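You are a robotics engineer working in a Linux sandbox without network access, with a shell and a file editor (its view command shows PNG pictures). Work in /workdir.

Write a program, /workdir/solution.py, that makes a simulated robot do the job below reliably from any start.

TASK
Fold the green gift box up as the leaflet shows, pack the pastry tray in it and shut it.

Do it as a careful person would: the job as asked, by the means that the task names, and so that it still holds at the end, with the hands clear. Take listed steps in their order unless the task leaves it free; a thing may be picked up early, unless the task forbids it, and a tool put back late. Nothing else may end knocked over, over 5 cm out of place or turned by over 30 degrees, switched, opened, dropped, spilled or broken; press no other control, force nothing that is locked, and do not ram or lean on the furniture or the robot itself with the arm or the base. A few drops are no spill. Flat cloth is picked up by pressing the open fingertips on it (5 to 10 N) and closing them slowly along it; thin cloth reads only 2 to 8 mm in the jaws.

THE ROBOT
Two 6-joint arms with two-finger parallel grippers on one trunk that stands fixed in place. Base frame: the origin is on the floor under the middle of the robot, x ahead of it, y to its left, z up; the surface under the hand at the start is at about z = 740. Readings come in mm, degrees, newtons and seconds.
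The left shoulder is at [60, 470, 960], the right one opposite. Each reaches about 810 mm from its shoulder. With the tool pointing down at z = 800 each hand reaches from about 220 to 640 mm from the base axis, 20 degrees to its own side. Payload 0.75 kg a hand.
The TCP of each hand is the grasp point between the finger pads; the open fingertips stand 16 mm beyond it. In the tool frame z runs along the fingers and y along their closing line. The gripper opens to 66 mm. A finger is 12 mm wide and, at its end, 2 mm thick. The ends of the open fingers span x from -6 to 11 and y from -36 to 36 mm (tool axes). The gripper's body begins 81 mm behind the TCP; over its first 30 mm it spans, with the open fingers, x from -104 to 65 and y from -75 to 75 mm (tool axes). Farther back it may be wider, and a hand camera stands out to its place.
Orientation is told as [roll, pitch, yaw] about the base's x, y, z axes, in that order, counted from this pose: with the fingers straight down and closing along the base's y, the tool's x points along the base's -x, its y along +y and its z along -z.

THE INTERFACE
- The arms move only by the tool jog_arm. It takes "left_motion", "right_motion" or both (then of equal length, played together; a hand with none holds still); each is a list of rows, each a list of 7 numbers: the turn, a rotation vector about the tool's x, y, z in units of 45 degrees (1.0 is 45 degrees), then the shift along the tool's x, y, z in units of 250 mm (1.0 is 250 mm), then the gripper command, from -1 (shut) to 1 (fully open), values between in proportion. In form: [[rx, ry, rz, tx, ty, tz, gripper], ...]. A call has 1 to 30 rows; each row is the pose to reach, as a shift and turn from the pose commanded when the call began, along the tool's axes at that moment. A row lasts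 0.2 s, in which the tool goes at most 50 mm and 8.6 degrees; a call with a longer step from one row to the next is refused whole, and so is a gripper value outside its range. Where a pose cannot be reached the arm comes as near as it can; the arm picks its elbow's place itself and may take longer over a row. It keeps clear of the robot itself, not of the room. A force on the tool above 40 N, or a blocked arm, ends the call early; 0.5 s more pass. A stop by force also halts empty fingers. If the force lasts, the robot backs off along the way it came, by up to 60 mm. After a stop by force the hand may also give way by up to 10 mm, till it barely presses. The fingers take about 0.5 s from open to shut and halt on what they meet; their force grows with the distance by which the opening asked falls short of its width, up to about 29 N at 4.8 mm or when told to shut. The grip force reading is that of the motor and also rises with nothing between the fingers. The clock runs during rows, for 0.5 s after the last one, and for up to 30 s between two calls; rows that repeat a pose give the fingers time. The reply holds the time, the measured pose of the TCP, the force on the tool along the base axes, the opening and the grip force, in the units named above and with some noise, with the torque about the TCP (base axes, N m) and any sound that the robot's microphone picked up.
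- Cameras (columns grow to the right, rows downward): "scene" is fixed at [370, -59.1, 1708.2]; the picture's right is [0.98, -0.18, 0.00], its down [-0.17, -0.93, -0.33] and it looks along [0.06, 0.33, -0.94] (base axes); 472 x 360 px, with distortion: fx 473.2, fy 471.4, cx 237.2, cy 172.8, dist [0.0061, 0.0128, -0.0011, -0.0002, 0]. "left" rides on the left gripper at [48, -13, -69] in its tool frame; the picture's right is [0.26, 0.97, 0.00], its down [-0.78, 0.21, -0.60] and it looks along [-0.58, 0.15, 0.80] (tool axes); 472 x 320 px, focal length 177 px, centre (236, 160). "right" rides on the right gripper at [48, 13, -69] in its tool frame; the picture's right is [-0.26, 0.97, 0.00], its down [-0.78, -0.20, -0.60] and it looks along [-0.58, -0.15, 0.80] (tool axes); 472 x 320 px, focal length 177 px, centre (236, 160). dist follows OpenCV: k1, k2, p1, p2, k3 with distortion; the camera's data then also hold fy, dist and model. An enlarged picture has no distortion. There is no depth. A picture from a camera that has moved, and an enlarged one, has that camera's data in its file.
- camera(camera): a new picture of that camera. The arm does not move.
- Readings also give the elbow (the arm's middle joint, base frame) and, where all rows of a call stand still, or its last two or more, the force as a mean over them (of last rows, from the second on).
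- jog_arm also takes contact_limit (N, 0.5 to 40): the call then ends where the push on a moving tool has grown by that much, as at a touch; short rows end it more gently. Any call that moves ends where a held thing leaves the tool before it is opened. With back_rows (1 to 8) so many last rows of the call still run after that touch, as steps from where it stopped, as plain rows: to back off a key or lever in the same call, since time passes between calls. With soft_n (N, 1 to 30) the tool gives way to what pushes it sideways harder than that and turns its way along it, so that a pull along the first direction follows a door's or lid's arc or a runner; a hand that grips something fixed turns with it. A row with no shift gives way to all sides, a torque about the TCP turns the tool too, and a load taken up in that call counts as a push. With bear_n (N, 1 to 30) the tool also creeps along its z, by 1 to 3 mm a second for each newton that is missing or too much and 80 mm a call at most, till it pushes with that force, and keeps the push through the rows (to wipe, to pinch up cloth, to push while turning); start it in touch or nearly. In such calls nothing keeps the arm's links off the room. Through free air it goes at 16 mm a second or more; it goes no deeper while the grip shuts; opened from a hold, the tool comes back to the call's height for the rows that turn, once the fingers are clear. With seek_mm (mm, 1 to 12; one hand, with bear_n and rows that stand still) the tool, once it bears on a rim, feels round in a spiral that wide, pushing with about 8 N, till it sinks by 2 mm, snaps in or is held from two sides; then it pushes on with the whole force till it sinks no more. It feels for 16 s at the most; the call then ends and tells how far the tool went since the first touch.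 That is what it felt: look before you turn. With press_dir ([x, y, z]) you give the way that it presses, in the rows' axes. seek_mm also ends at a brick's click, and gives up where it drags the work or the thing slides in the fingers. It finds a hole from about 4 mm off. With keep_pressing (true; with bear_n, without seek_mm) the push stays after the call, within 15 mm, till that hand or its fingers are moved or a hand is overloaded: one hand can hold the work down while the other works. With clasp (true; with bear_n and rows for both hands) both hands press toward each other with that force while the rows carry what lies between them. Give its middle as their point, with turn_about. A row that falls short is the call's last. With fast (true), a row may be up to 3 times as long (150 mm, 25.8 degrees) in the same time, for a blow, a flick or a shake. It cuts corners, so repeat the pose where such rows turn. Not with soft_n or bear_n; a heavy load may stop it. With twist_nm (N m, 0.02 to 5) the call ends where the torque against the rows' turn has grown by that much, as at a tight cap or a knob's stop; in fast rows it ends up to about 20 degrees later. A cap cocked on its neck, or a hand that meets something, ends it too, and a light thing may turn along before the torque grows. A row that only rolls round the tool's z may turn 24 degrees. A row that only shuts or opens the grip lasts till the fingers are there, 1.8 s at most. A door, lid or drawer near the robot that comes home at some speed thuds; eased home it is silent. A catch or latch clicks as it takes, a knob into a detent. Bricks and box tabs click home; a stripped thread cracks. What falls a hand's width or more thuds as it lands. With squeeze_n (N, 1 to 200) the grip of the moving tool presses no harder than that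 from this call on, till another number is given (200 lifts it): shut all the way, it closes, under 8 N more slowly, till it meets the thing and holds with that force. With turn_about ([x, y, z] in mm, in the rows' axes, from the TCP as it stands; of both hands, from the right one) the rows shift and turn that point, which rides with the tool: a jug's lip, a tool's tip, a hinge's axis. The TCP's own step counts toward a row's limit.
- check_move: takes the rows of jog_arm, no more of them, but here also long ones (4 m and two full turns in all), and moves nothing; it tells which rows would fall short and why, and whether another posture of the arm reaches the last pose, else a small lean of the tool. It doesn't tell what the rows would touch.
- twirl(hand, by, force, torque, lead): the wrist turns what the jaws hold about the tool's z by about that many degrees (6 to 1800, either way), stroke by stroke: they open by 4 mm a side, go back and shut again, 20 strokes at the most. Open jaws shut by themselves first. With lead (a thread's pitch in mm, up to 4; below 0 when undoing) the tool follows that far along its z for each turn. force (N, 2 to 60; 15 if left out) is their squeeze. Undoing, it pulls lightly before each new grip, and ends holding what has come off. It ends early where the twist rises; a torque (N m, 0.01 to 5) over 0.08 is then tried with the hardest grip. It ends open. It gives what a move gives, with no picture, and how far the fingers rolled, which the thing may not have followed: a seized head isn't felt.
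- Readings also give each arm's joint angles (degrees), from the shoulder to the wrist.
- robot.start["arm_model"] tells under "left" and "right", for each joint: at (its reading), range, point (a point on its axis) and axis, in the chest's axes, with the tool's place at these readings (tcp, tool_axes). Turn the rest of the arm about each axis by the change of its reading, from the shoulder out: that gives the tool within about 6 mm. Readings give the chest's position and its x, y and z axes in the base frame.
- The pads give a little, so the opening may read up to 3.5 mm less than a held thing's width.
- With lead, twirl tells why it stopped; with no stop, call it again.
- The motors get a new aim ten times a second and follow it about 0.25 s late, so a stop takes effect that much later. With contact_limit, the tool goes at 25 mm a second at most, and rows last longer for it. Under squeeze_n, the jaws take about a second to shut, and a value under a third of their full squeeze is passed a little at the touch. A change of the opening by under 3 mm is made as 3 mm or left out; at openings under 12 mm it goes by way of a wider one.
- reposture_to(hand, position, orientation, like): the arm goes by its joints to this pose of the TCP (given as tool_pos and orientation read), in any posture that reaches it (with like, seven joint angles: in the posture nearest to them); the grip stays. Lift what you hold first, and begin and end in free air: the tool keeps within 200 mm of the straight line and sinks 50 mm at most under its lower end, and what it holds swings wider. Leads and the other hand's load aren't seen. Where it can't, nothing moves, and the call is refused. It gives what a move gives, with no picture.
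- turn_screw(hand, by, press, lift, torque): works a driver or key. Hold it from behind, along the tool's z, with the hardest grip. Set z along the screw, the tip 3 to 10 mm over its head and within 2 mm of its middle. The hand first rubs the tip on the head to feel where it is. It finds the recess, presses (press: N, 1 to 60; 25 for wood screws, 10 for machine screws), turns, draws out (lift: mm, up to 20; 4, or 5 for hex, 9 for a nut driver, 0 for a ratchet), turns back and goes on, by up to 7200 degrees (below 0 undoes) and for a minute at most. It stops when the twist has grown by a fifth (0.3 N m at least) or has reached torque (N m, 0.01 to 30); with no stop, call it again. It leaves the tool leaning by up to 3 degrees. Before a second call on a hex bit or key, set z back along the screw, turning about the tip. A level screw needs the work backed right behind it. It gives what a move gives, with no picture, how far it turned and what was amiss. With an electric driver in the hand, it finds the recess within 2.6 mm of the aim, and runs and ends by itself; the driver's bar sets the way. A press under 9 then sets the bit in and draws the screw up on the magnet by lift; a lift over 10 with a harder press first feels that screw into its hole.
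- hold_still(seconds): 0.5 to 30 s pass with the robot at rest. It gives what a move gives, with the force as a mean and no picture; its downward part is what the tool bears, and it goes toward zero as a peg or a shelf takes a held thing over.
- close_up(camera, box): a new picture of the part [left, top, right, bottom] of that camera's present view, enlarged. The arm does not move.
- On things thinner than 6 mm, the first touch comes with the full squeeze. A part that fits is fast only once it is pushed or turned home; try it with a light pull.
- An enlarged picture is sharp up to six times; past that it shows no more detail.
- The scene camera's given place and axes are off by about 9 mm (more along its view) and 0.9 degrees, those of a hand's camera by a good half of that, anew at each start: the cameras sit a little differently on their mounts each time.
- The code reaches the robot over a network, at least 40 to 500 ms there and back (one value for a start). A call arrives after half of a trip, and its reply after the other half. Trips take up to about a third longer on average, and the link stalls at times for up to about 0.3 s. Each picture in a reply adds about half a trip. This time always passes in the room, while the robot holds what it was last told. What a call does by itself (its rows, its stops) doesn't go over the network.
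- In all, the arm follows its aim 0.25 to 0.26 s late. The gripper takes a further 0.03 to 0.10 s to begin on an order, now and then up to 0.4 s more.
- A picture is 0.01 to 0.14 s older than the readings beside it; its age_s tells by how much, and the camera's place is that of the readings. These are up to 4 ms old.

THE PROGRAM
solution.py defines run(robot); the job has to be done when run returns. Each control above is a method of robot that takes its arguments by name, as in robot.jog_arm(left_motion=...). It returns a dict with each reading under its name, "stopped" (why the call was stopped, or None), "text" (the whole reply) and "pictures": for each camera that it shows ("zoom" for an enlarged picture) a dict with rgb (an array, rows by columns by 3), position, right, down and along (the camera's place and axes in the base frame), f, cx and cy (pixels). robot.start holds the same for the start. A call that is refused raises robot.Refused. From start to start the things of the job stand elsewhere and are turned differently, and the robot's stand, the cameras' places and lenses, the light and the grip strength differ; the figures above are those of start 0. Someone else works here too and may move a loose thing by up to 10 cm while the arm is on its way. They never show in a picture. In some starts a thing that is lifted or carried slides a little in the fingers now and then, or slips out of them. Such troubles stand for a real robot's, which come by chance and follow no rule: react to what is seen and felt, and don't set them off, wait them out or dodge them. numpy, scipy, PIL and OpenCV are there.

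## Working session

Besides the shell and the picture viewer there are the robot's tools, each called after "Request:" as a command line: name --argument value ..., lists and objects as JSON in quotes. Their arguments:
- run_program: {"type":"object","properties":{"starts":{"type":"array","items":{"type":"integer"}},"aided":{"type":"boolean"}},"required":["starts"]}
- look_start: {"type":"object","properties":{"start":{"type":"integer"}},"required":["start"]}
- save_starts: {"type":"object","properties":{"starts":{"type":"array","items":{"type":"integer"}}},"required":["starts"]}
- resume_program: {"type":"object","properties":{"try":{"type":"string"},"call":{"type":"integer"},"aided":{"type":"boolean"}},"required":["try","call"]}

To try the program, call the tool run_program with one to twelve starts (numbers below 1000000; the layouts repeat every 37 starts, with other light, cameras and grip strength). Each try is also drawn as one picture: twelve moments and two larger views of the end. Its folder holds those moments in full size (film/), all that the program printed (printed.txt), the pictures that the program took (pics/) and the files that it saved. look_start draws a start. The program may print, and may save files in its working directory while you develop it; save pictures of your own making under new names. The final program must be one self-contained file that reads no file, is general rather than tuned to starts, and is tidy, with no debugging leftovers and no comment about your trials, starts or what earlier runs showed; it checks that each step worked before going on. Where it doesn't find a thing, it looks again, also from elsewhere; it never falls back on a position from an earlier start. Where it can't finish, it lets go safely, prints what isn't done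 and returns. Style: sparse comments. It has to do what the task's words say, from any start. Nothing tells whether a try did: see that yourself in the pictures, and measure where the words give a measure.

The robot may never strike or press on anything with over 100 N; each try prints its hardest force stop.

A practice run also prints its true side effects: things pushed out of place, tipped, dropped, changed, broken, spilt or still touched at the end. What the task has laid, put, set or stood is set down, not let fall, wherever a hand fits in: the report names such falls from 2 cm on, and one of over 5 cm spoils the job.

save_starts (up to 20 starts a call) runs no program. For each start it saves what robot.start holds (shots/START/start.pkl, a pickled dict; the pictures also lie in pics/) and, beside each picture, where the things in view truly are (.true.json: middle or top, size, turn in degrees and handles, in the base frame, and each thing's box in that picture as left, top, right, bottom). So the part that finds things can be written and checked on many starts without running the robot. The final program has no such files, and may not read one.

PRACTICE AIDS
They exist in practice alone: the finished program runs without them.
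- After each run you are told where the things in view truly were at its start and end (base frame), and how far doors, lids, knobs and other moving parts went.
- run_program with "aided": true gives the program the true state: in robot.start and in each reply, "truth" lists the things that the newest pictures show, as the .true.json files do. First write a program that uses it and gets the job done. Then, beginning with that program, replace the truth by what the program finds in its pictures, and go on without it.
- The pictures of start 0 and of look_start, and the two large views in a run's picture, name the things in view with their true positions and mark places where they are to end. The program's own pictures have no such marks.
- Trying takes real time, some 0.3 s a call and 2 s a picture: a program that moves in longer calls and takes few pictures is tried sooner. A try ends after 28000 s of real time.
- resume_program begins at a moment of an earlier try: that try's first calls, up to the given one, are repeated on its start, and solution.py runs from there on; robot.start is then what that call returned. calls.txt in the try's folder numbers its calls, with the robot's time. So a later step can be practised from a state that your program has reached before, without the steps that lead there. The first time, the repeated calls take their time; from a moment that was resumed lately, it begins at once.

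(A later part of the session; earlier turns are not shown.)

```bash
cd /workdir && wc -l src/*.py && cat mk.sh lg res.py
```

```text
  198 src/arm.py
  127 src/arm_old.py
   67 src/dbg.py
    9 src/e.py
   21 src/e2.py
   28 src/e3.py
   35 src/e4.py
  126 src/eyes.py
   38 src/fing.py
  145 src/fold1.py
   93 src/fold2.py
    2 src/fold9.py
  187 src/job.py
   75 src/kin.py
   70 src/model.py
  129 src/see.py
    1 src/state.py
   47 src/tray.py
 1398 total
#!/bin/bash
cd /workdir; for f in kin model see fing arm eyes tray job $(ls src | grep -o '^fold[a-z0-9]*') dbg "$@"; do cat src/$f.py; echo; echo; done > solution.py; python3 -m py_compile solution.py
#!/bin/bash
cd /workdir; for d in $(ls -d runs/* | tail -${1:-1}); do echo "== $d"; sed -E 's/ tray [-0-9,]+ y[-0-9]+ t[0-9]+//' $d/log.txt | cut -c1-230 | tail -${2:-70}; done
import sys,pickle,glob,base64,zlib
run=glob.glob(f'runs/{sys.argv[1]}*')[0]; D=pickle.load(open(run+'/log.pkl','rb'))
t=float(sys.argv[2]) if len(sys.argv)>2 else 1e9
l=[x for x in D['log'] if x['r']['time']<=t+0.05][-1]
l=dict(l,start=D['start'],scene=D['scene'])
open('src/state.py','w').write('STATE = %r\n'%base64.b64encode(zlib.compress(pickle.dumps(l))))
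print(run,l['r']['time'],[x[:60] for x in open(run+'/calls.txt') if abs(float(x.split()[1])-l['r']['time'])<0.3])
```

```bash
cd /workdir && cat src/kin.py src/model.py src/arm.py
```

```text
import cv2
import numpy as np
from scipy.optimize import least_squares
from scipy.spatial.transform import Rotation

DOWN = np.diag([-1.0, 1.0, -1.0])
JOINTS = [0, 1, 3, 4, 5, 6]


def rot(v):
    return Rotation.from_rotvec(v).as_matrix()


def rotvec(R):
    return Rotation.from_matrix(R).as_rotvec()


def turn(axis, degrees):
    return rot(np.radians(degrees) * unit(axis))


def unit(v):
    v = np.asarray(v, float)
    return v / np.linalg.norm(v)


def from_rpy(angles):
    return Rotation.from_euler('xyz', angles, degrees=True).as_matrix() @ DOWN


def to_rpy(R):
    return Rotation.from_matrix(R @ DOWN).as_euler('xyz', degrees=True)


class Chain:
    """Forward and inverse kinematics of one arm, in the base frame."""

    def __init__(self, model, chest):
        self.at = np.radians(model['at'])[JOINTS]
        self.range = np.radians(model['range'])[JOINTS]
        self.points = np.array(model['point'])[JOINTS] + chest
        self.axes = np.array([unit(model['axis'][j]) for j in JOINTS])
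        self.tcp = np.array(model['tcp']) + chest
        self.tool = Rotation.from_matrix(np.array(model['tool_axes']).T).as_matrix()
        self.skew = [np.cross(np.eye(3), a) for a in self.axes]

    def links(self, q):
        R, t, points, axes = np.eye(3), np.zeros(3), [], []
        for p, a, K, d in zip(self.points, self.axes, self.skew, q - self.at):
            points.append(R @ p + t)
            axes.append(R @ a)
            step = np.eye(3) + np.sin(d) * K + (1 - np.cos(d)) * K @ K
            t = t + R @ (p - step @ p)
            R = R @ step
        return R @ self.tcp + t, R @ self.tool, np.array(points), np.array(axes)

    def pose(self, q):
        return self.links(q)[:2]

    def jacobian(self, q):
        p, _, points, axes = self.links(q)
        return np.vstack([np.cross(axes, p - points).T, axes.T])

    def solve(self, p, R, q, steps=40):
        q = np.array(q, float)
        scale = np.array([1, 1, 1, 200, 200, 200.0])
        for _ in range(steps):
            tcp, tool, points, axes = self.links(q)
            error = np.r_[p - tcp, rotvec(R @ tool.T)] * scale
            if np.abs(error).max() < 0.005:
                break
            J = np.vstack([np.cross(axes, tcp - points).T, axes.T]) * scale[:, None]
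            step = np.linalg.solve(J.T @ J + 4 * np.eye(6), J.T @ error)
            q += step * min(1, 0.35 / np.abs(step).max())
        return q
CARD = 2.6
SIDES = {'left': 1, 'right': -1}


def mirrored(half):
    return half + [(u, -v) for u, v in half[::-1]]


def make_panels():
    """name: (parent, point on the crease, crease axis, outline), flat; u points to the lid, v to the left."""
    notch = [(-106.4, 11.6), (-101.2, 9.7), (-97.2, 5.9), (-95.7, 1)]
    tuck = [(206.2, 72.2), (232, 72.2), (240.7, 70.7), (247.7, 66.3), (253.2, 58.5), (254.9, 49)]
    ear = [(55, 85), (55, 128), (59, 132), (88.5, 132), (102.7, 107), (104, 85)]
    wing = [(109.8, 77), (110.7, 85), (113.3, 90.7), (119.7, 99.4), (129.6, 108.5), (141.6, 117),
            (151.7, 122.5), (183, 122.5), (199.5, 77)]
    panels = {
        'base': (None, (0, 0), (0, 1), mirrored([(-51.5, 88.2), (51.5, 88.2)])),
        'front': ('base', (-51.5, 0), (0, 1), mirrored([(-51.5, 85), (-106.4, 85)] + notch)),
        'back': ('base', (51.5, 0), (0, -1), mirrored([(51.5, 85), (106.5, 85)])),
        'lid': ('back', (106.5, 0), (0, -1), mirrored([(106.5, 77.4), (206.2, 77.4)])),
        'tuck': ('lid', (206.2, 0), (0, -1), mirrored(tuck))}
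    for side, s in SIDES.items():
        strip = lambda u0, v0, u1, v1: [(-u0, v0), (-u1, v1), (u1, v1), (u0, v0)]
        for name, parent, at, outline in [
                ('front ear', 'front', 85, [(-u, v) for u, v in ear]), ('back ear', 'back', 85, ear),
                ('wing', 'lid', 77, wing), ('outer', 'base', 88.2, strip(52.9, 88.2, 52.7, 143.3)),
                ('top', side + ' outer', 143.3, strip(48.8, 143.3, 48.4, 150.1)),
                ('inner', side + ' top', 150.1, strip(48.4, 150.1, 45.4, 202.8))]:
            panels[f'{side} {name}'] = (parent, (0, s * at), (s, 0), [(u, s * v) for u, v in outline])
    return {name: (parent, np.array([*at, 0.0]), np.array([*axis, 0.0]), np.array([[*p, 0.0] for p in outline]))
            for name, (parent, at, axis, outline) in panels.items()}


PANELS = make_panels()


class Box:
    """The box's place on the table and its crease angles in degrees."""

    def __init__(self, x, y, yaw, table):
        self.state = {'x': x, 'y': y, 'z': table + CARD / 2, 'yaw': yaw, 'pitch': 0.0, 'roll': 0.0}
        self.state.update({name: 0.0 for name in PANELS if name != 'base' and not name.endswith('inner')})

    def frames(self, state=None):
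        s = state or self.state
        R = Rotation.from_euler('xyz', [s['roll'], s['pitch'], s['yaw']], degrees=True).as_matrix()
        frames = {'base': (R, np.array([s['x'], s['y'], s['z']]))}
        for name, (parent, at, axis, _) in PANELS.items():
            if parent:
                R, t = frames[parent]
                c, n = np.cos(a := np.radians(s[name.replace('inner', 'top')])), np.sin(a)
                step = c * np.eye(3) + n * np.cross(np.eye(3), axis) + (1 - c) * np.outer(axis, axis)
                frames[name] = R @ step, t + R @ (at - step @ at)
        return frames

    def corners(self):
        return np.vstack([PANELS[name][3] @ R.T + t for name, (R, t) in self.frames().items()])

    def axes(self):
        return turn(UP, self.state['yaw'])

    def at(self, u, v, height):
        """A point in the frame of the box, this high over the table."""
        return np.array([self.state['x'], self.state['y'], TABLE]) + self.axes() @ [u, v, height]

    def fit(self, views, names, spread, reaches):
        scene = lambda x: (self.frames({**self.state, **dict(zip(names, x))}), [(view.p, view.R) for view in views])
        x, count, info = fit_edges(views, scene, [self.state[name] for name in names], spread, reaches)
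        self.state.update(zip(names, x))
        return count, dict(zip(names, np.sqrt(np.diag(np.linalg.inv(info)))))
TABLE = 740.0
UP = np.array([0.0, 0.0, 1.0])
TIP = np.array([3.3, 0.0, 16.4])
OPEN = 66.0
PLAY = np.radians([0.22, 0.58, 0.52, 0.2, 0.15, 0.35])
STIFFNESS = np.array([70, 260, 230, 78, 37, 10.0])
REACH = 592
BODY = np.array([[x, y * k, z] for k in (1, -1) for x, y, z in [(35, 75, -97), (-35, 75, -97), (62, 20, -85), (-107, 25, -116)]])


class Failed(Exception):
    pass


def hand_axes(back, across):
    """Tool axes from the direction toward the wrist and the rough direction of the tool's y."""
    z = -unit(back)
    y = unit(across - np.dot(across, z) * z)
    return np.array([np.cross(y, z), y, z]).T


def leaning(azimuth, degrees):
    a, b = np.radians([azimuth, degrees])
    return np.array([np.cos(a) * np.sin(b), np.sin(a) * np.sin(b), np.cos(b)])


class Arm:
    """One arm in calibrated coordinates, with feed-forward for its sag and joint friction."""

    def __init__(self, name, start):
        self.name, self.side = name, SIDES[name]
        self.chain = Chain(start['arm_model'][name], np.array(start['chest position']))
        self.shoulder = self.chain.points[1]
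        self.errors = np.zeros(15)
        self.grip = min(start[name + '_gripper_width'], OPEN)
        self.trim = np.zeros(6)
        self.adrift = True
        self.read(start)
        self.resync()

    def read(self, reply):
        self.told = np.array(reply[self.name + '_tool_pos'], float), from_rpy(reply[self.name + '_orientation'])
        self.q = self.chain.solve(*self.told, np.radians(reply[self.name + '_joint angles'])[JOINTS])
        self.width = reply[self.name + '_gripper_width']
        self.force = np.array(reply[self.name + '_wrist_force'], float)

    def resync(self):
        self.want, self.way, self.push = self.q.copy(), np.zeros(6), np.zeros(3)
        self.cmd = self.chain.pose(self.q + self.sag(self.q))

    def pose(self, q=None, errors=None):
        """True fingertip centre and tool axes at the joint readings q."""
        errors = self.errors if errors is None else errors
        p, R = self.chain.pose((self.q if q is None else q) + np.radians(errors[:6]))
        return p + R @ TIP + errors[6:9], R

    def mount(self, errors=None):
        errors = self.errors if errors is None else errors
        return MOUNT[self.name][0] + errors[9:12], rot(np.radians(errors[12:])) @ MOUNT[self.name][1]

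    def eye(self, q=None, errors=None):
        (tip, R), (p, axes) = self.pose(q, errors), self.mount(errors)
        return tip + R @ (p - TIP), R @ axes

    def aim(self):
        return self.pose(self.want)

    def solve(self, tip, R, near):
        bias = np.radians(self.errors[:6])
        return self.chain.solve(tip - R @ TIP - self.errors[6:9], R, near + bias) - bias

    def posture(self, tip, R):
        """Joint angles for a pose with the elbow up and the wrist bent down, or None."""
        arm = tip - 216 * R[:, 2] - self.shoulder
        if not 215 < np.linalg.norm(arm) < REACH:
            return None
        q = np.array([self.chain.axes[0, 2] * np.arctan2(arm[1], arm[0]), 0, 1.7, 0, 0, 0])
        for _ in range(12):
            _, _, points, axes = self.chain.links(q)
            J = np.cross(axes[1:3], points[4] - points[1:3]).T
            q[1:3] += np.clip(np.linalg.lstsq(J, self.shoulder + arm - points[4], rcond=None)[0], -0.4, 0.4)
        _, tool, _, axes = self.chain.links(q)
        frame = np.array([np.cross(axes[4], axes[3]), axes[4], axes[3]]).T
        q[3:] = Rotation.from_matrix(frame.T @ R @ tool.T @ frame).as_euler('ZYZ') * [1, 1, np.sign(axes[5] @ axes[3])]
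        q = self.solve(tip, R, q)
        fits = (q > self.chain.range[:, 0] + 0.08).all() and (q < self.chain.range[:, 1] - 0.08).all()
        return q if fits and q[4] > 0.25 and np.linalg.norm(self.pose(q)[0] - tip) < 0.5 else None

    def sag(self, q):
        tcp, tool, points, axes = self.chain.links(q)
        lever = lambda j, x: np.cross(axes[j], x - points[j])[2] / 1000
        hand = tcp - 100 * tool[:, 2]
        return np.radians([0, 1.0 * lever(1, hand) + 3.2 * lever(1, points[2]), 2.4 * lever(2, hand),
                           2.0 * lever(3, hand), 2.0 * lever(4, hand), 0])

    def command(self, q):
        self.way = np.clip(self.way + (q - self.want) / np.radians(0.15), -1, 1)
        self.want = q
        tcp, tool, points, axes = self.chain.links(q)
        strain = np.cross(axes, tcp + tool @ TIP - points) @ self.push / 1000 / STIFFNESS
        return self.chain.pose(q + self.sag(q) + self.way * PLAY + self.trim + strain)

    def track(self, goals, speed, spin, row=None):
        """Rows of time, joint angles, opening and push, straight through goals of (tip, axes, opening, push, time)."""
        rows = [np.r_[0, self.want, self.grip, self.push] if row is None else row]
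        tip, R = self.pose(rows[0][1:7])
        for goal in goals:
            old = tip, R, rows[-1][7], rows[-1][8:], 1e-3
            tip1, R1, grip, push, least = (a if b is None else b for a, b in zip(old, (*goal, None, None, None, None)))
            shift, spun, extras = np.subtract(tip1, tip), rotvec(R.T @ R1), rows[-1][7:]
            change = np.r_[grip, push] - extras
            time = max(np.linalg.norm(shift) / speed, np.degrees(np.linalg.norm(spun)) / spin,
                       abs(change[0]) / 100, np.linalg.norm(change[1:]) / 15, least)
            count = int(np.ceil(time / 0.1))
            for k in np.arange(1, count + 1) / count:
                q = self.solve(tip + k * shift, R @ rot(k * spun), rows[-1][1:7])
                rows.append(np.r_[rows[-1][0] + time / count, q, extras + k * change])
            tip, R = np.array(tip1, float), R1
        return np.array(rows)

    def swing(self, tip, R, grip, height):
        """Like track: up to a clear height, over by the joints, and down to the pose."""
        start, above = self.aim()[0], np.r_[tip[:2], max(tip[2], height)]
        goal = self.posture(above, R)
        if goal is None:
            raise Failed(f'the {self.name} hand cannot reach {np.round(tip)}')
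        rows = list(self.track([(np.r_[start[:2], max(start[2], height)], None, None, np.zeros(3))], 150, 40))
        first, last = rows[-1][1:], np.r_[goal, self.grip if grip is None else grip, 0, 0, 0]
        floor = min(max(start[2], height), above[2])
        for k in np.linspace(0, 1, 25)[1:]:
            row = first + k * (last - first)
            (p, A), (p0, A0) = self.pose(row[:6]), self.pose(rows[-1][1:7])
            if p[2] < floor:
                p = np.r_[p[:2], floor]
                row[:6] = self.solve(p, A, row[:6])
            time = max(np.linalg.norm(p - p0) / 210, np.degrees(np.linalg.norm(rotvec(A0.T @ A))) / 39,
                       np.degrees(np.abs(row[:6] - rows[-1][1:7]).max()) / 70, 1e-3)
            rows.append(np.r_[rows[-1][0] + time, row])
        return np.vstack([rows, self.track([(tip,)], 130, 40, rows[-1])[1:]])


class Rig:
    """Both arms and the calls that move them."""

    def __init__(self, robot):
        self.robot = robot
        self.arms = {name: Arm(name, robot.start) for name in SIDES}
        self.left, self.right = self.arms.values()
        self.reply = robot.start

    def take(self, reply):
        self.reply = reply
        for arm in self.arms.values():
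            arm.read(reply)
        TRACE(self)
        return reply

    def place(self, arm, tip, R):
        q = arm.posture(tip, R)
        p, axes = arm.chain.pose(q + arm.sag(q))
        like = np.degrees(np.insert(q, 2, 0)).tolist()
        self.take(self.robot.reposture_to(hand=arm.name, position=p.tolist(), orientation=to_rpy(axes).tolist(), like=like))
        arm.cmd, arm.want, arm.way, arm.push = (p, axes), q, np.zeros(6), np.zeros(3)
        arm.adrift = False

    def move(self, paths, speed=120, spin=38, rest=0, **options):
        return self.play({arm: arm.track(goals, speed, spin) for arm, goals in paths.items()}, rest, **options)

    def travel(self, goals, height=TABLE + 100, rest=0):
        return self.play({arm: arm.swing(*(*goal, None)[:3], height) for arm, goal in goals.items()}, rest)

    def play(self, tracks, rest=0, **options):
        """Send the tracks, stretched to end together; returns why the robot stopped early, if it did."""
        count = max(1, int(np.ceil(max(track[-1, 0] for track in tracks.values()) / 0.2)))
        shares = np.minimum(np.arange(1, count + rest + 1) / count, 1)
        for part in np.array_split(shares, int(np.ceil(len(shares) / 30))):
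            motions = {}
            for arm, track in tracks.items():
                p0, R0 = p, R = arm.cmd
                rows = motions[arm.name + '_motion'] = []
                for share in part:
                    row = np.array([np.interp(share * track[-1, 0], track[:, 0], column) for column in track.T])
                    arm.grip, arm.push = row[7], row[8:]
                    p1, R1 = arm.command(row[1:7])
                    shift, spun = p1 - p, rotvec(R.T @ R1)
                    k = 1 / max(1, np.linalg.norm(shift) / 49.5, np.degrees(np.linalg.norm(spun)) / 8.5)
                    p, R = p + k * shift, R @ rot(k * spun)
                    rows.append(np.r_[rotvec(R0.T @ R) / (np.pi / 4), R0.T @ (p - p0) / 250,
                                      np.clip(2 * arm.grip / OPEN - 1, -1, 1)].tolist())
                arm.cmd = p, R
            reply = self.take(self.robot.jog_arm(**motions, **options))
            if reply['stopped'] or 'out of reach' in reply['text']:
                for arm in tracks:
                    arm.resync()
                    arm.adrift = True
                    if reply['stopped']:
                        arm.cmd = arm.told
                raise Failed(reply['stopped'] or 'a pose was out of reach')
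```

```bash
cd /workdir && cat src/see.py src/fing.py src/eyes.py src/tray.py
```

```text
PIXEL = 0.5


class View:
    """A picture and its pinhole camera."""

    def __init__(self, picture):
        self.rgb = np.asarray(picture['rgb'], np.float32)
        self.p = np.array(picture['position'], float)
        self.R = Rotation.from_matrix(np.array([picture[k] for k in ('right', 'down', 'along')]).T).as_matrix()
        self.f = np.array([picture['f'], picture.get('fy', picture['f'])])
        self.c = np.array([picture['cx'], picture['cy']])
        red, green, _ = cv2.GaussianBlur(self.rgb, (0, 0), 0.6).transpose(2, 0, 1)
        pale = (red > 0.6 * np.percentile(red, 98)) & (red > 0.85 * green) & (red < 1.5 * green)
        if pale.mean() > 0.02:
            red = red * np.median(green[pale] / red[pale]) * 1.1
        self.tint, self.light = green - red, green + red
        self.green = self.tint / (self.light + 12)
        self.size = np.array(self.tint.shape[::-1])

    def project(self, points, pose=None):
        p, R = pose or (self.p, self.R)
        local = (np.asarray(points) - p) @ R
        return self.c + self.f * local[..., :2] / np.maximum(local[..., 2:], 5)

    def on_plane(self, pixels, z):
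        rays = (np.asarray(pixels, float) - self.c) / self.f @ self.R.T[:2] + self.R[:, 2]
        return self.p + rays * (z - self.p[2]) / rays[..., 2:]

    def sample(self, image, pixels):
        pixels = np.asarray(pixels, np.float32) - PIXEL
        return cv2.remap(image, pixels[..., 0], pixels[..., 1], cv2.INTER_LINEAR, borderMode=cv2.BORDER_REPLICATE)

    def holds(self, pixels, margin=3):
        return ((pixels > margin) & (pixels < self.size - margin)).all(-1)

    def edges(self, pixels, normals, reach):
        """How far along each normal the green card gives way to the lighter table, and where it does at all."""
        steps = np.arange(-reach - 4, reach + 4.1, 0.5)
        line = pixels[:, None] + steps[:, None] * normals[:, None]
        green, tint, light = (self.sample(image, line) for image in (self.green, self.tint, self.light))
        inner, outer = slice(0, -12), slice(12, None)
        drop = tint[:, 4:-8] - tint[:, 8:-4]
        fine = (green[:, inner] > 0.12) & (green[:, outer] < 0.06) & (light[:, outer] > 1.1 * light[:, inner])
        fine &= self.holds(line[:, inner], 1) & self.holds(line[:, outer], 1)
        score = np.where(fine, drop, 0) / (1 + (steps[6:-6] / reach) ** 2)
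        best = score.argmax(1)
        rows = np.arange(len(pixels))[:, None]
        window = tint[rows, best[:, None] + np.arange(13)]
        share = np.clip((window - window[:, -1:]) / np.maximum(window[:, :1] - window[:, -1:], 1), 0, 1)
        return steps[best] + 0.5 * (share.sum(1) - 0.5), score.max(1) > 0


def make_samples(spacing=4):
    samples = []
    for index, (_, _, _, outline) in enumerate(PANELS.values()):
        for a, b in zip(outline, np.roll(outline, -1, 0)):
            count = max(1, round(np.linalg.norm(b - a) / spacing))
            samples += [(index, *(a + (b - a) * (k + 0.5) / count), *unit(b - a)) for k in range(count)]
    samples = np.array(samples)
    return samples[:, 0].astype(int), samples[:, 1:4], samples[:, 4:]


OWNER, RIM, RUN = make_samples()


def rim_points(frames, eye):
    """The rim samples and their directions, on the face of each panel that the eye sees."""
    R, t = (np.array(part)[OWNER] for part in zip(*frames.values()))
    points = np.einsum('nij,nj->ni', R, RIM) + t
    face = np.clip(8 * (R[:, :, 2] * (eye - points)).sum(1) / np.linalg.norm(eye - points, axis=1), -1, 1)
    return points + CARD / 2 * face[:, None] * R[:, :, 2], np.einsum('nij,nj->ni', R, RUN)


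def silhouette(view, frames, pose=None):
    mask = np.zeros(view.tint.shape, np.uint8)
    eye, axes = pose or (view.p, view.R)
    for name, (R, t) in frames.items():
        corners = PANELS[name][3] @ R.T + t
        corners += CARD / 2 * R[:, 2] * np.sign(R[:, 2] @ (eye - corners[0]))
        depth = (corners - eye) @ axes[:, 2] - 8
        kept = []
        for a, b, da, db in zip(corners, np.roll(corners, -1, 0), depth, np.roll(depth, -1)):
            kept += [a] * int(da > 0) + [a + (b - a) * da / (da - db or 1)] * int(da * db < 0)
        if kept:
            cv2.fillPoly(mask, [np.round((view.project(kept, pose) - PIXEL) * 16).astype(np.int32)], 1, shift=4)
    return mask


def outline(view, frames, pose=None):
    """Indices, pixels and outward normals of the rim samples that lie on the silhouette."""
    eye, axes = pose or (view.p, view.R)
    points, runs = rim_points(frames, eye)
    pixels = view.project(points, pose)
    normals = (view.project(points + 0.1 * runs, pose) - pixels) @ [[0, 1], [-1, 0]]
    normals /= np.linalg.norm(normals, axis=1, keepdims=True) + 1e-9
    mask = silhouette(view, frames, pose)
    near, far = (view.sample(mask, pixels[:, None] + np.array([k, 2 * k])[:, None] * normals[:, None]) for k in (1.8, -1.8))
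    normals[near[:, 0] > far[:, 0]] *= -1
    keep = (near[:, 0] != far[:, 0]) & (np.minimum(near[:, 1], far[:, 1]) == 0) & view.holds(pixels)
    keep &= (points - eye) @ axes[:, 2] > 20
    return np.flatnonzero(keep), pixels[keep], normals[keep]


def fit_edges(views, scene, x, spread, reaches):
    """Fit x so that scene(x), which gives the panel frames and a pose for each view, meets the seen edges."""
    x0, x, spread = np.array(x, float), np.array(x, float), np.array(spread, float)
    for reach in reaches:
        frames, poses = scene(x)
        found = []
        for view, pose in zip(views, poses):
            index, pixels, normals = outline(view, frames, pose)
            gap, seen = view.edges(pixels, normals, reach) if len(index) else (np.zeros(0), np.zeros(0, bool))
            found.append((index[seen], (pixels + gap[:, None] * normals)[seen], normals[seen]))

        def misses(x):
            frames, poses = scene(x)
            return np.concatenate([((view.project(rim_points(frames, pose[0])[0][index], pose) - pixels) * normals).sum(1)
                                   for view, pose, (index, pixels, normals) in zip(views, poses, found)])

        miss = misses(x)
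        J = np.array([(misses(x + 0.01 * d) - miss) / 0.01 for d in np.diag(spread)]).T
        step, noise = np.zeros(len(x)), max(0.5, reach / 5)
        for scale in (3 * noise, 1.5 * noise, noise, noise):
            weight = 1 / (1 + ((miss + J @ step) / scale) ** 2) ** 2 / (3 * noise) ** 2
            info = J.T @ (weight[:, None] * J) + np.eye(len(x))
            step = -np.linalg.solve(info, J.T @ (weight * miss) + (x - x0) / spread)
        x = x + step * spread
    return x, int((np.abs(miss + J @ step) < 1.2).sum()), info / np.outer(spread, spread)
MOUNT = {side: (np.array([48.5, -13.0 * s, -69.0]),
                Rotation.from_matrix(np.array([[0.256 * s, 0.967, 0], [-0.7755, 0.205 * s, -0.597],
                                               [-0.577, 0.153 * s, 0.802]]).T).as_matrix())
         for side, s in SIDES.items()}
FINGER = np.array([[14.5, 6.0, 0.0], [8.4, 0.0, 16.4], [-1.8, 0.0, 16.4], [-8.5, 0.0, 0.0]])


def finger_points(width, sign):
    return (FINGER + [0, width / 2, 0]) * [1, sign, 1]


def finger_corners(view, hand, width, sign):
    """Pixels of the two corners of one fingertip in its own hand's camera, or None."""
    guess = view.project(finger_points(width, sign), MOUNT[hand])
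    shade = np.log(cv2.GaussianBlur(view.rgb[..., 1], (0, 0), 0.6) + 10)
    share = np.linspace(0.15, 0.85, 12)[:, None]
    sides = []
    for a, b in zip(guess, guess[1:]):
        normal = unit(b - a) @ [[0, 1], [-1, 0]] * sign
        sides.append((a + share * (b - a), normal))
    shifts = np.mgrid[-24:25, -24:25].reshape(2, -1).T[:, None]
    contrast = sum(np.minimum(view.sample(shade, shifts + points + 3 * normal)
                              - view.sample(shade, shifts + points - 3 * normal), 0.8).mean(1) for points, normal in sides)
    if contrast.max() < 1.2:
        return None
    lines, steps = [], np.arange(-5, 5.1, 0.25)
    for points, normal in sides:
        points = points + shifts[contrast.argmax()]
        for _ in range(2):
            profile = view.sample(view.rgb[..., 1], points[:, None] + steps[:, None] * normal)
            low, high = profile[:, :5].mean(1, keepdims=True), profile[:, -5:].mean(1, keepdims=True)
            gap = 5.125 - 0.25 * np.clip((profile - low) / np.maximum(high - low, 1), 0, 1).sum(1)
            index = np.arange(len(gap)) - 5.5
            slope = np.median((gap[6:] - gap[:6]) / 6)
            points = points + (np.median(gap - slope * index) + slope * index)[:, None] * normal
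        lines.append(np.cross([*points[0], 1], [*points[-1], 1]))
    corners = np.array([np.cross(a, b) for a, b in zip(lines, lines[1:])])
    return corners[:, :2] / corners[:, 2:]
def find_flat(view):
    """Place and heading of the flat blank in a scene picture, or None."""
    cell = 4.0
    x, y = np.meshgrid(np.arange(-150, 950, cell), np.arange(-700, 800, cell), indexing='ij')
    pixels = view.project(np.dstack([x, y, np.full_like(x, TABLE)]))
    green, light = view.sample(view.green, pixels), view.sample(view.light, pixels)
    lit = light > 0.4 * np.percentile(view.light, 80)
    votes = (view.holds(pixels, 0) * np.where(green > 0.1, 1.0, -1.0 * lit)).astype(np.float32)
    best = 0, None
    for yaw in range(0, 360, 5):
        shape = np.zeros((151, 151), np.uint8)
        for _, _, _, corners in PANELS.values():
            cv2.fillPoly(shape, [np.round((corners @ turn(UP, yaw).T)[:, 1::-1] / cell + 75).astype(np.int32)], 1)
        shape = 2.0 * shape - cv2.dilate(shape, np.ones((11, 11)))
        score = cv2.matchTemplate(votes, shape.astype(np.float32), cv2.TM_CCORR) / np.abs(shape).sum()
        i, j = np.unravel_index(score.argmax(), score.shape)
        if score[i, j] > max(best[0], 0.4):
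            best = score[i, j], (x[i + 75, j + 75], y[i + 75, j + 75], (yaw + 180) % 360 - 180)
    return best[1]


def nudged(pose, x):
    return pose[0] + x[:3], rot(np.radians(x[3:6])) @ pose[1]


def sight_blank(view, box, spread, reach):
    """Pose of a camera in the frame of the flat blank and the root of its information, or None."""
    frames, best = box.frames(), (None, 60, None)
    for guess in np.vstack([np.zeros(6), np.random.default_rng(0).normal(0, 0.45, (6 * (reach > 12), 6)) * spread]):
        reaches = [r for r in (24, 16, 10, 6, 4, 3, 3) if r <= reach]
        fit = fit_edges([view], lambda x: (frames, [nudged((view.p, view.R), x)]), guess, spread, reaches)
        best = max(best, fit, key=lambda fit: fit[1])
    if best[0] is None:
        return None
    (p, R), (axes, origin) = nudged((view.p, view.R), best[0]), frames['base']
    cover = np.linalg.inv(best[2]) + np.diag([0.4] * 3 + [0.08] * 3) ** 2
    return axes.T @ (p - origin), axes.T @ R, np.linalg.cholesky(np.linalg.inv(cover)).T


class Eyes:
    """The three cameras, calibrated together with the arms on the flat blank."""

    ARM_SPREAD = np.array([1.5, 1.5, 1.5, 2.5, 2.5, 2.5, 3, 3, 2, 5, 5, 7, 0.5, 0.5, 0.5])
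    SCENE_SPREAD = np.array([7, 7, 12, 0.8, 0.8, 0.8])

    def __init__(self, rig):
        self.rig, self.robot = rig, rig.robot
        self.nominal = View(rig.robot.start['pictures']['scene'])
        self.errors = np.zeros(6)
        self.sightings, self.places, self.fingers = [], [], []
        self.told_mounts = {}
        for name, arm in rig.arms.items():
            view, (p, R) = View(rig.robot.start['pictures'][name]), arm.told
            self.told_mounts[name] = R.T @ (view.p - p), R.T @ view.R

    def scene(self, points=None):
        """A scene picture, enlarged to the given points if there are any."""
        if points is None:
            view = View(self.robot.camera(camera='scene')['pictures']['scene'])
        else:
            pixels = self.nominal.project(points, nudged((self.nominal.p, self.nominal.R), self.errors))
            middle = (pixels.min(0) + pixels.max(0)) / 2
            half = self.nominal.size / 2 * np.clip(((np.ptp(pixels, axis=0) + 20) / self.nominal.size).max(), 0.2, 1)
            middle = np.clip(middle, half, self.nominal.size - half)
            view = View(self.robot.close_up(camera='scene', box=np.r_[middle - half, middle + half].tolist())['pictures']['zoom'])
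        view.p, view.R = nudged((self.nominal.p, self.nominal.R), self.errors)
        return view

    def hand(self, arm):
        view = View(self.robot.camera(camera=arm.name)['pictures'][arm.name])
        offset, axes = self.told_mounts[arm.name]
        R = view.R @ axes.T
        arm.q = arm.chain.solve(view.p - R @ offset, R, arm.q)
        view.p, view.R = arm.eye()
        return view

    def find_blank(self):
        place = find_flat(self.scene())
        if place is None:
            raise Failed('the flat box is not in sight')
        return Box(*place, TABLE)

    def survey(self, box, arms):
        """Sight the flat blank with the scene camera and these hands, and refit the calibration and its place."""
        sure = len(self.places) >= 2
        view = self.scene(box.corners())
        box.fit([view], ['x', 'y', 'yaw'], [20, 20, 6], [16, 10, 6, 4])
        sighting = sight_blank(view, box, 1.5 * self.SCENE_SPREAD, 6)
        if sighting is None:
            return False
        self.sightings.append((len(self.places), None, None, *sighting))
        for arm in arms:
            view = self.hand(arm)
            sighting = sight_blank(view, box, np.repeat([7, 2.0] if sure else [20, 5.0], 3), 16 if sure else 24)
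            if sighting is not None:
                self.sightings.append((len(self.places), arm, arm.q, *sighting))
            for sign in (1, -1):
                corners = finger_corners(view, arm.name, arm.width, sign) if arm.width > 60 else None
                if corners is not None:
                    self.fingers.append((arm, finger_points(arm.width, sign)[1:3], (corners - view.c) / view.f))
        self.places.append([box.state[k] for k in ('x', 'y', 'yaw')])
        self.calibrate()
        box.state.update(zip(('x', 'y', 'yaw'), self.places[-1]))
        return True

    def calibrate(self):
        arms = list(self.rig.arms.values())
        spread = np.r_[self.ARM_SPREAD, self.ARM_SPREAD, self.SCENE_SPREAD]

        def misses(x):
            errors, places, out = dict(zip(arms, x[:30].reshape(2, 15))), x[36:].reshape(-1, 3), [x[:36] / spread]
            for index, arm, q, p, R, weight in self.sightings:
                eye, axes = arm.eye(q, errors[arm]) if arm else nudged((self.nominal.p, self.nominal.R), x[30:36])
                heading = turn(UP, places[index, 2])
                origin = np.r_[places[index, :2], TABLE + CARD / 2]
                out.append(weight @ np.r_[origin + heading @ p - eye, np.degrees(rotvec(heading @ R @ axes.T))])
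            mounts = {arm: arm.mount(errors[arm]) for arm in arms}
            for arm, points, rays in self.fingers:
                local = (points - mounts[arm][0]) @ mounts[arm][1]
                out.append(((local[:, :2] / local[:, 2:] - rays) / 0.008).ravel())
            return np.concatenate(out)

        x = np.r_[arms[0].errors, arms[1].errors, self.errors, np.ravel(self.places)]
        x = least_squares(misses, x, loss='soft_l1', f_scale=2, x_scale='jac', max_nfev=20).x
        arms[0].errors, arms[1].errors, self.errors, self.places = x[:15], x[15:30], x[30:36], x[36:].reshape(-1, 3).tolist()
        self.misfit = misses(x)
TRAY = np.array([130.0, 55.0, 28.0])


def tray_pattern(yaw, cell):
    """The tray from above: five pale crescents on a dark ground, with some table round it."""
    steps = np.arange(-round(76 / cell), round(76 / cell) + 1) * cell
    a, b, _ = (np.dstack([*np.meshgrid(steps, steps, indexing='ij'), 0 * np.outer(steps, steps)]) @ turn(UP, yaw)).transpose(2, 0, 1)
    soft = lambda depth: np.clip(0.5 + depth / max(cell, 2.5), 0, 1)
    dark = soft(64 - np.abs(a)) * soft(26.5 - np.abs(b))
    for middle in 23.2 * np.arange(-2, 3):
        dark -= soft(7.5 - 0.007 * b ** 2 - np.abs(a - middle - 8.5 + 0.017 * b ** 2)) * soft(23.5 - np.abs(b))
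    mask = ((np.abs(a) < 72) & (np.abs(b) < 35)).astype(np.float32)
    return (mask * (cv2.GaussianBlur(dark, (0, 0), 10 / cell) - dark)).astype(np.float32), mask


def match_tray(view, low, high, yaws, cell, height):
    x, y = np.meshgrid(*(np.arange(a - 78, b + 78, cell) for a, b in zip(low, high)), indexing='ij')
    pixels = view.project(np.dstack([x, y, np.full_like(x, height)]))
    blur = 0.35 * cell * view.f[0] / np.linalg.norm(view.p - [x.mean(), y.mean(), height])
    shade = np.log(view.sample(cv2.GaussianBlur(view.light, (0, 0), blur), pixels) + 15).astype(np.float32)
    known = view.holds(pixels, 0) & (view.sample(view.green, pixels) < 0.1)
    known &= shade > np.log(0.22 * np.percentile(view.light, 85) + 15)
    known = cv2.erode(known.astype(np.float32), np.ones((3, 3)))
    smooth = lambda image: cv2.GaussianBlur(image, (0, 0), 10 / cell)
    shade = (shade - smooth(shade * known) / (smooth(known) + 1e-4)) * known
    best = 0, None
    for yaw in yaws:
        pattern, mask = tray_pattern(yaw, cell)
        total = lambda image, shape: cv2.matchTemplate(image, shape, cv2.TM_CCORR)
        n, s, p = total(known, mask) + 1e-3, total(shade, mask), total(known, pattern)
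        score = (total(shade, pattern) - s * p / n) / np.sqrt(
            (np.abs(total(shade ** 2, mask) - s * s / n) + 0.002 * n) * (np.abs(total(known, pattern ** 2) - p * p / n) + 1))
        score *= np.sqrt(np.clip(n / mask.sum(), 0, 1))
        i, j = np.unravel_index(score.argmax(), score.shape)
        if score[i, j] > best[0]:
            best = score[i, j], np.array([x[i + len(mask) // 2, 0], y[0, j + len(mask) // 2], yaw])
    return best


def find_tray(view, low, high, height=TABLE + 14):
    """Middle and heading of the tray within these x and y bounds, or None."""
    score, place = match_tray(view, low, high, range(0, 360, 10), 3.0, height)
    if score < 0.3:
        return None
    score, place = match_tray(view, place[:2] - 5, place[:2] + 5, place[2] + np.arange(-8, 8.1, 1), 1.0, height)
    out('   tray', place, score)
    return place if score > 0.45 else None
```

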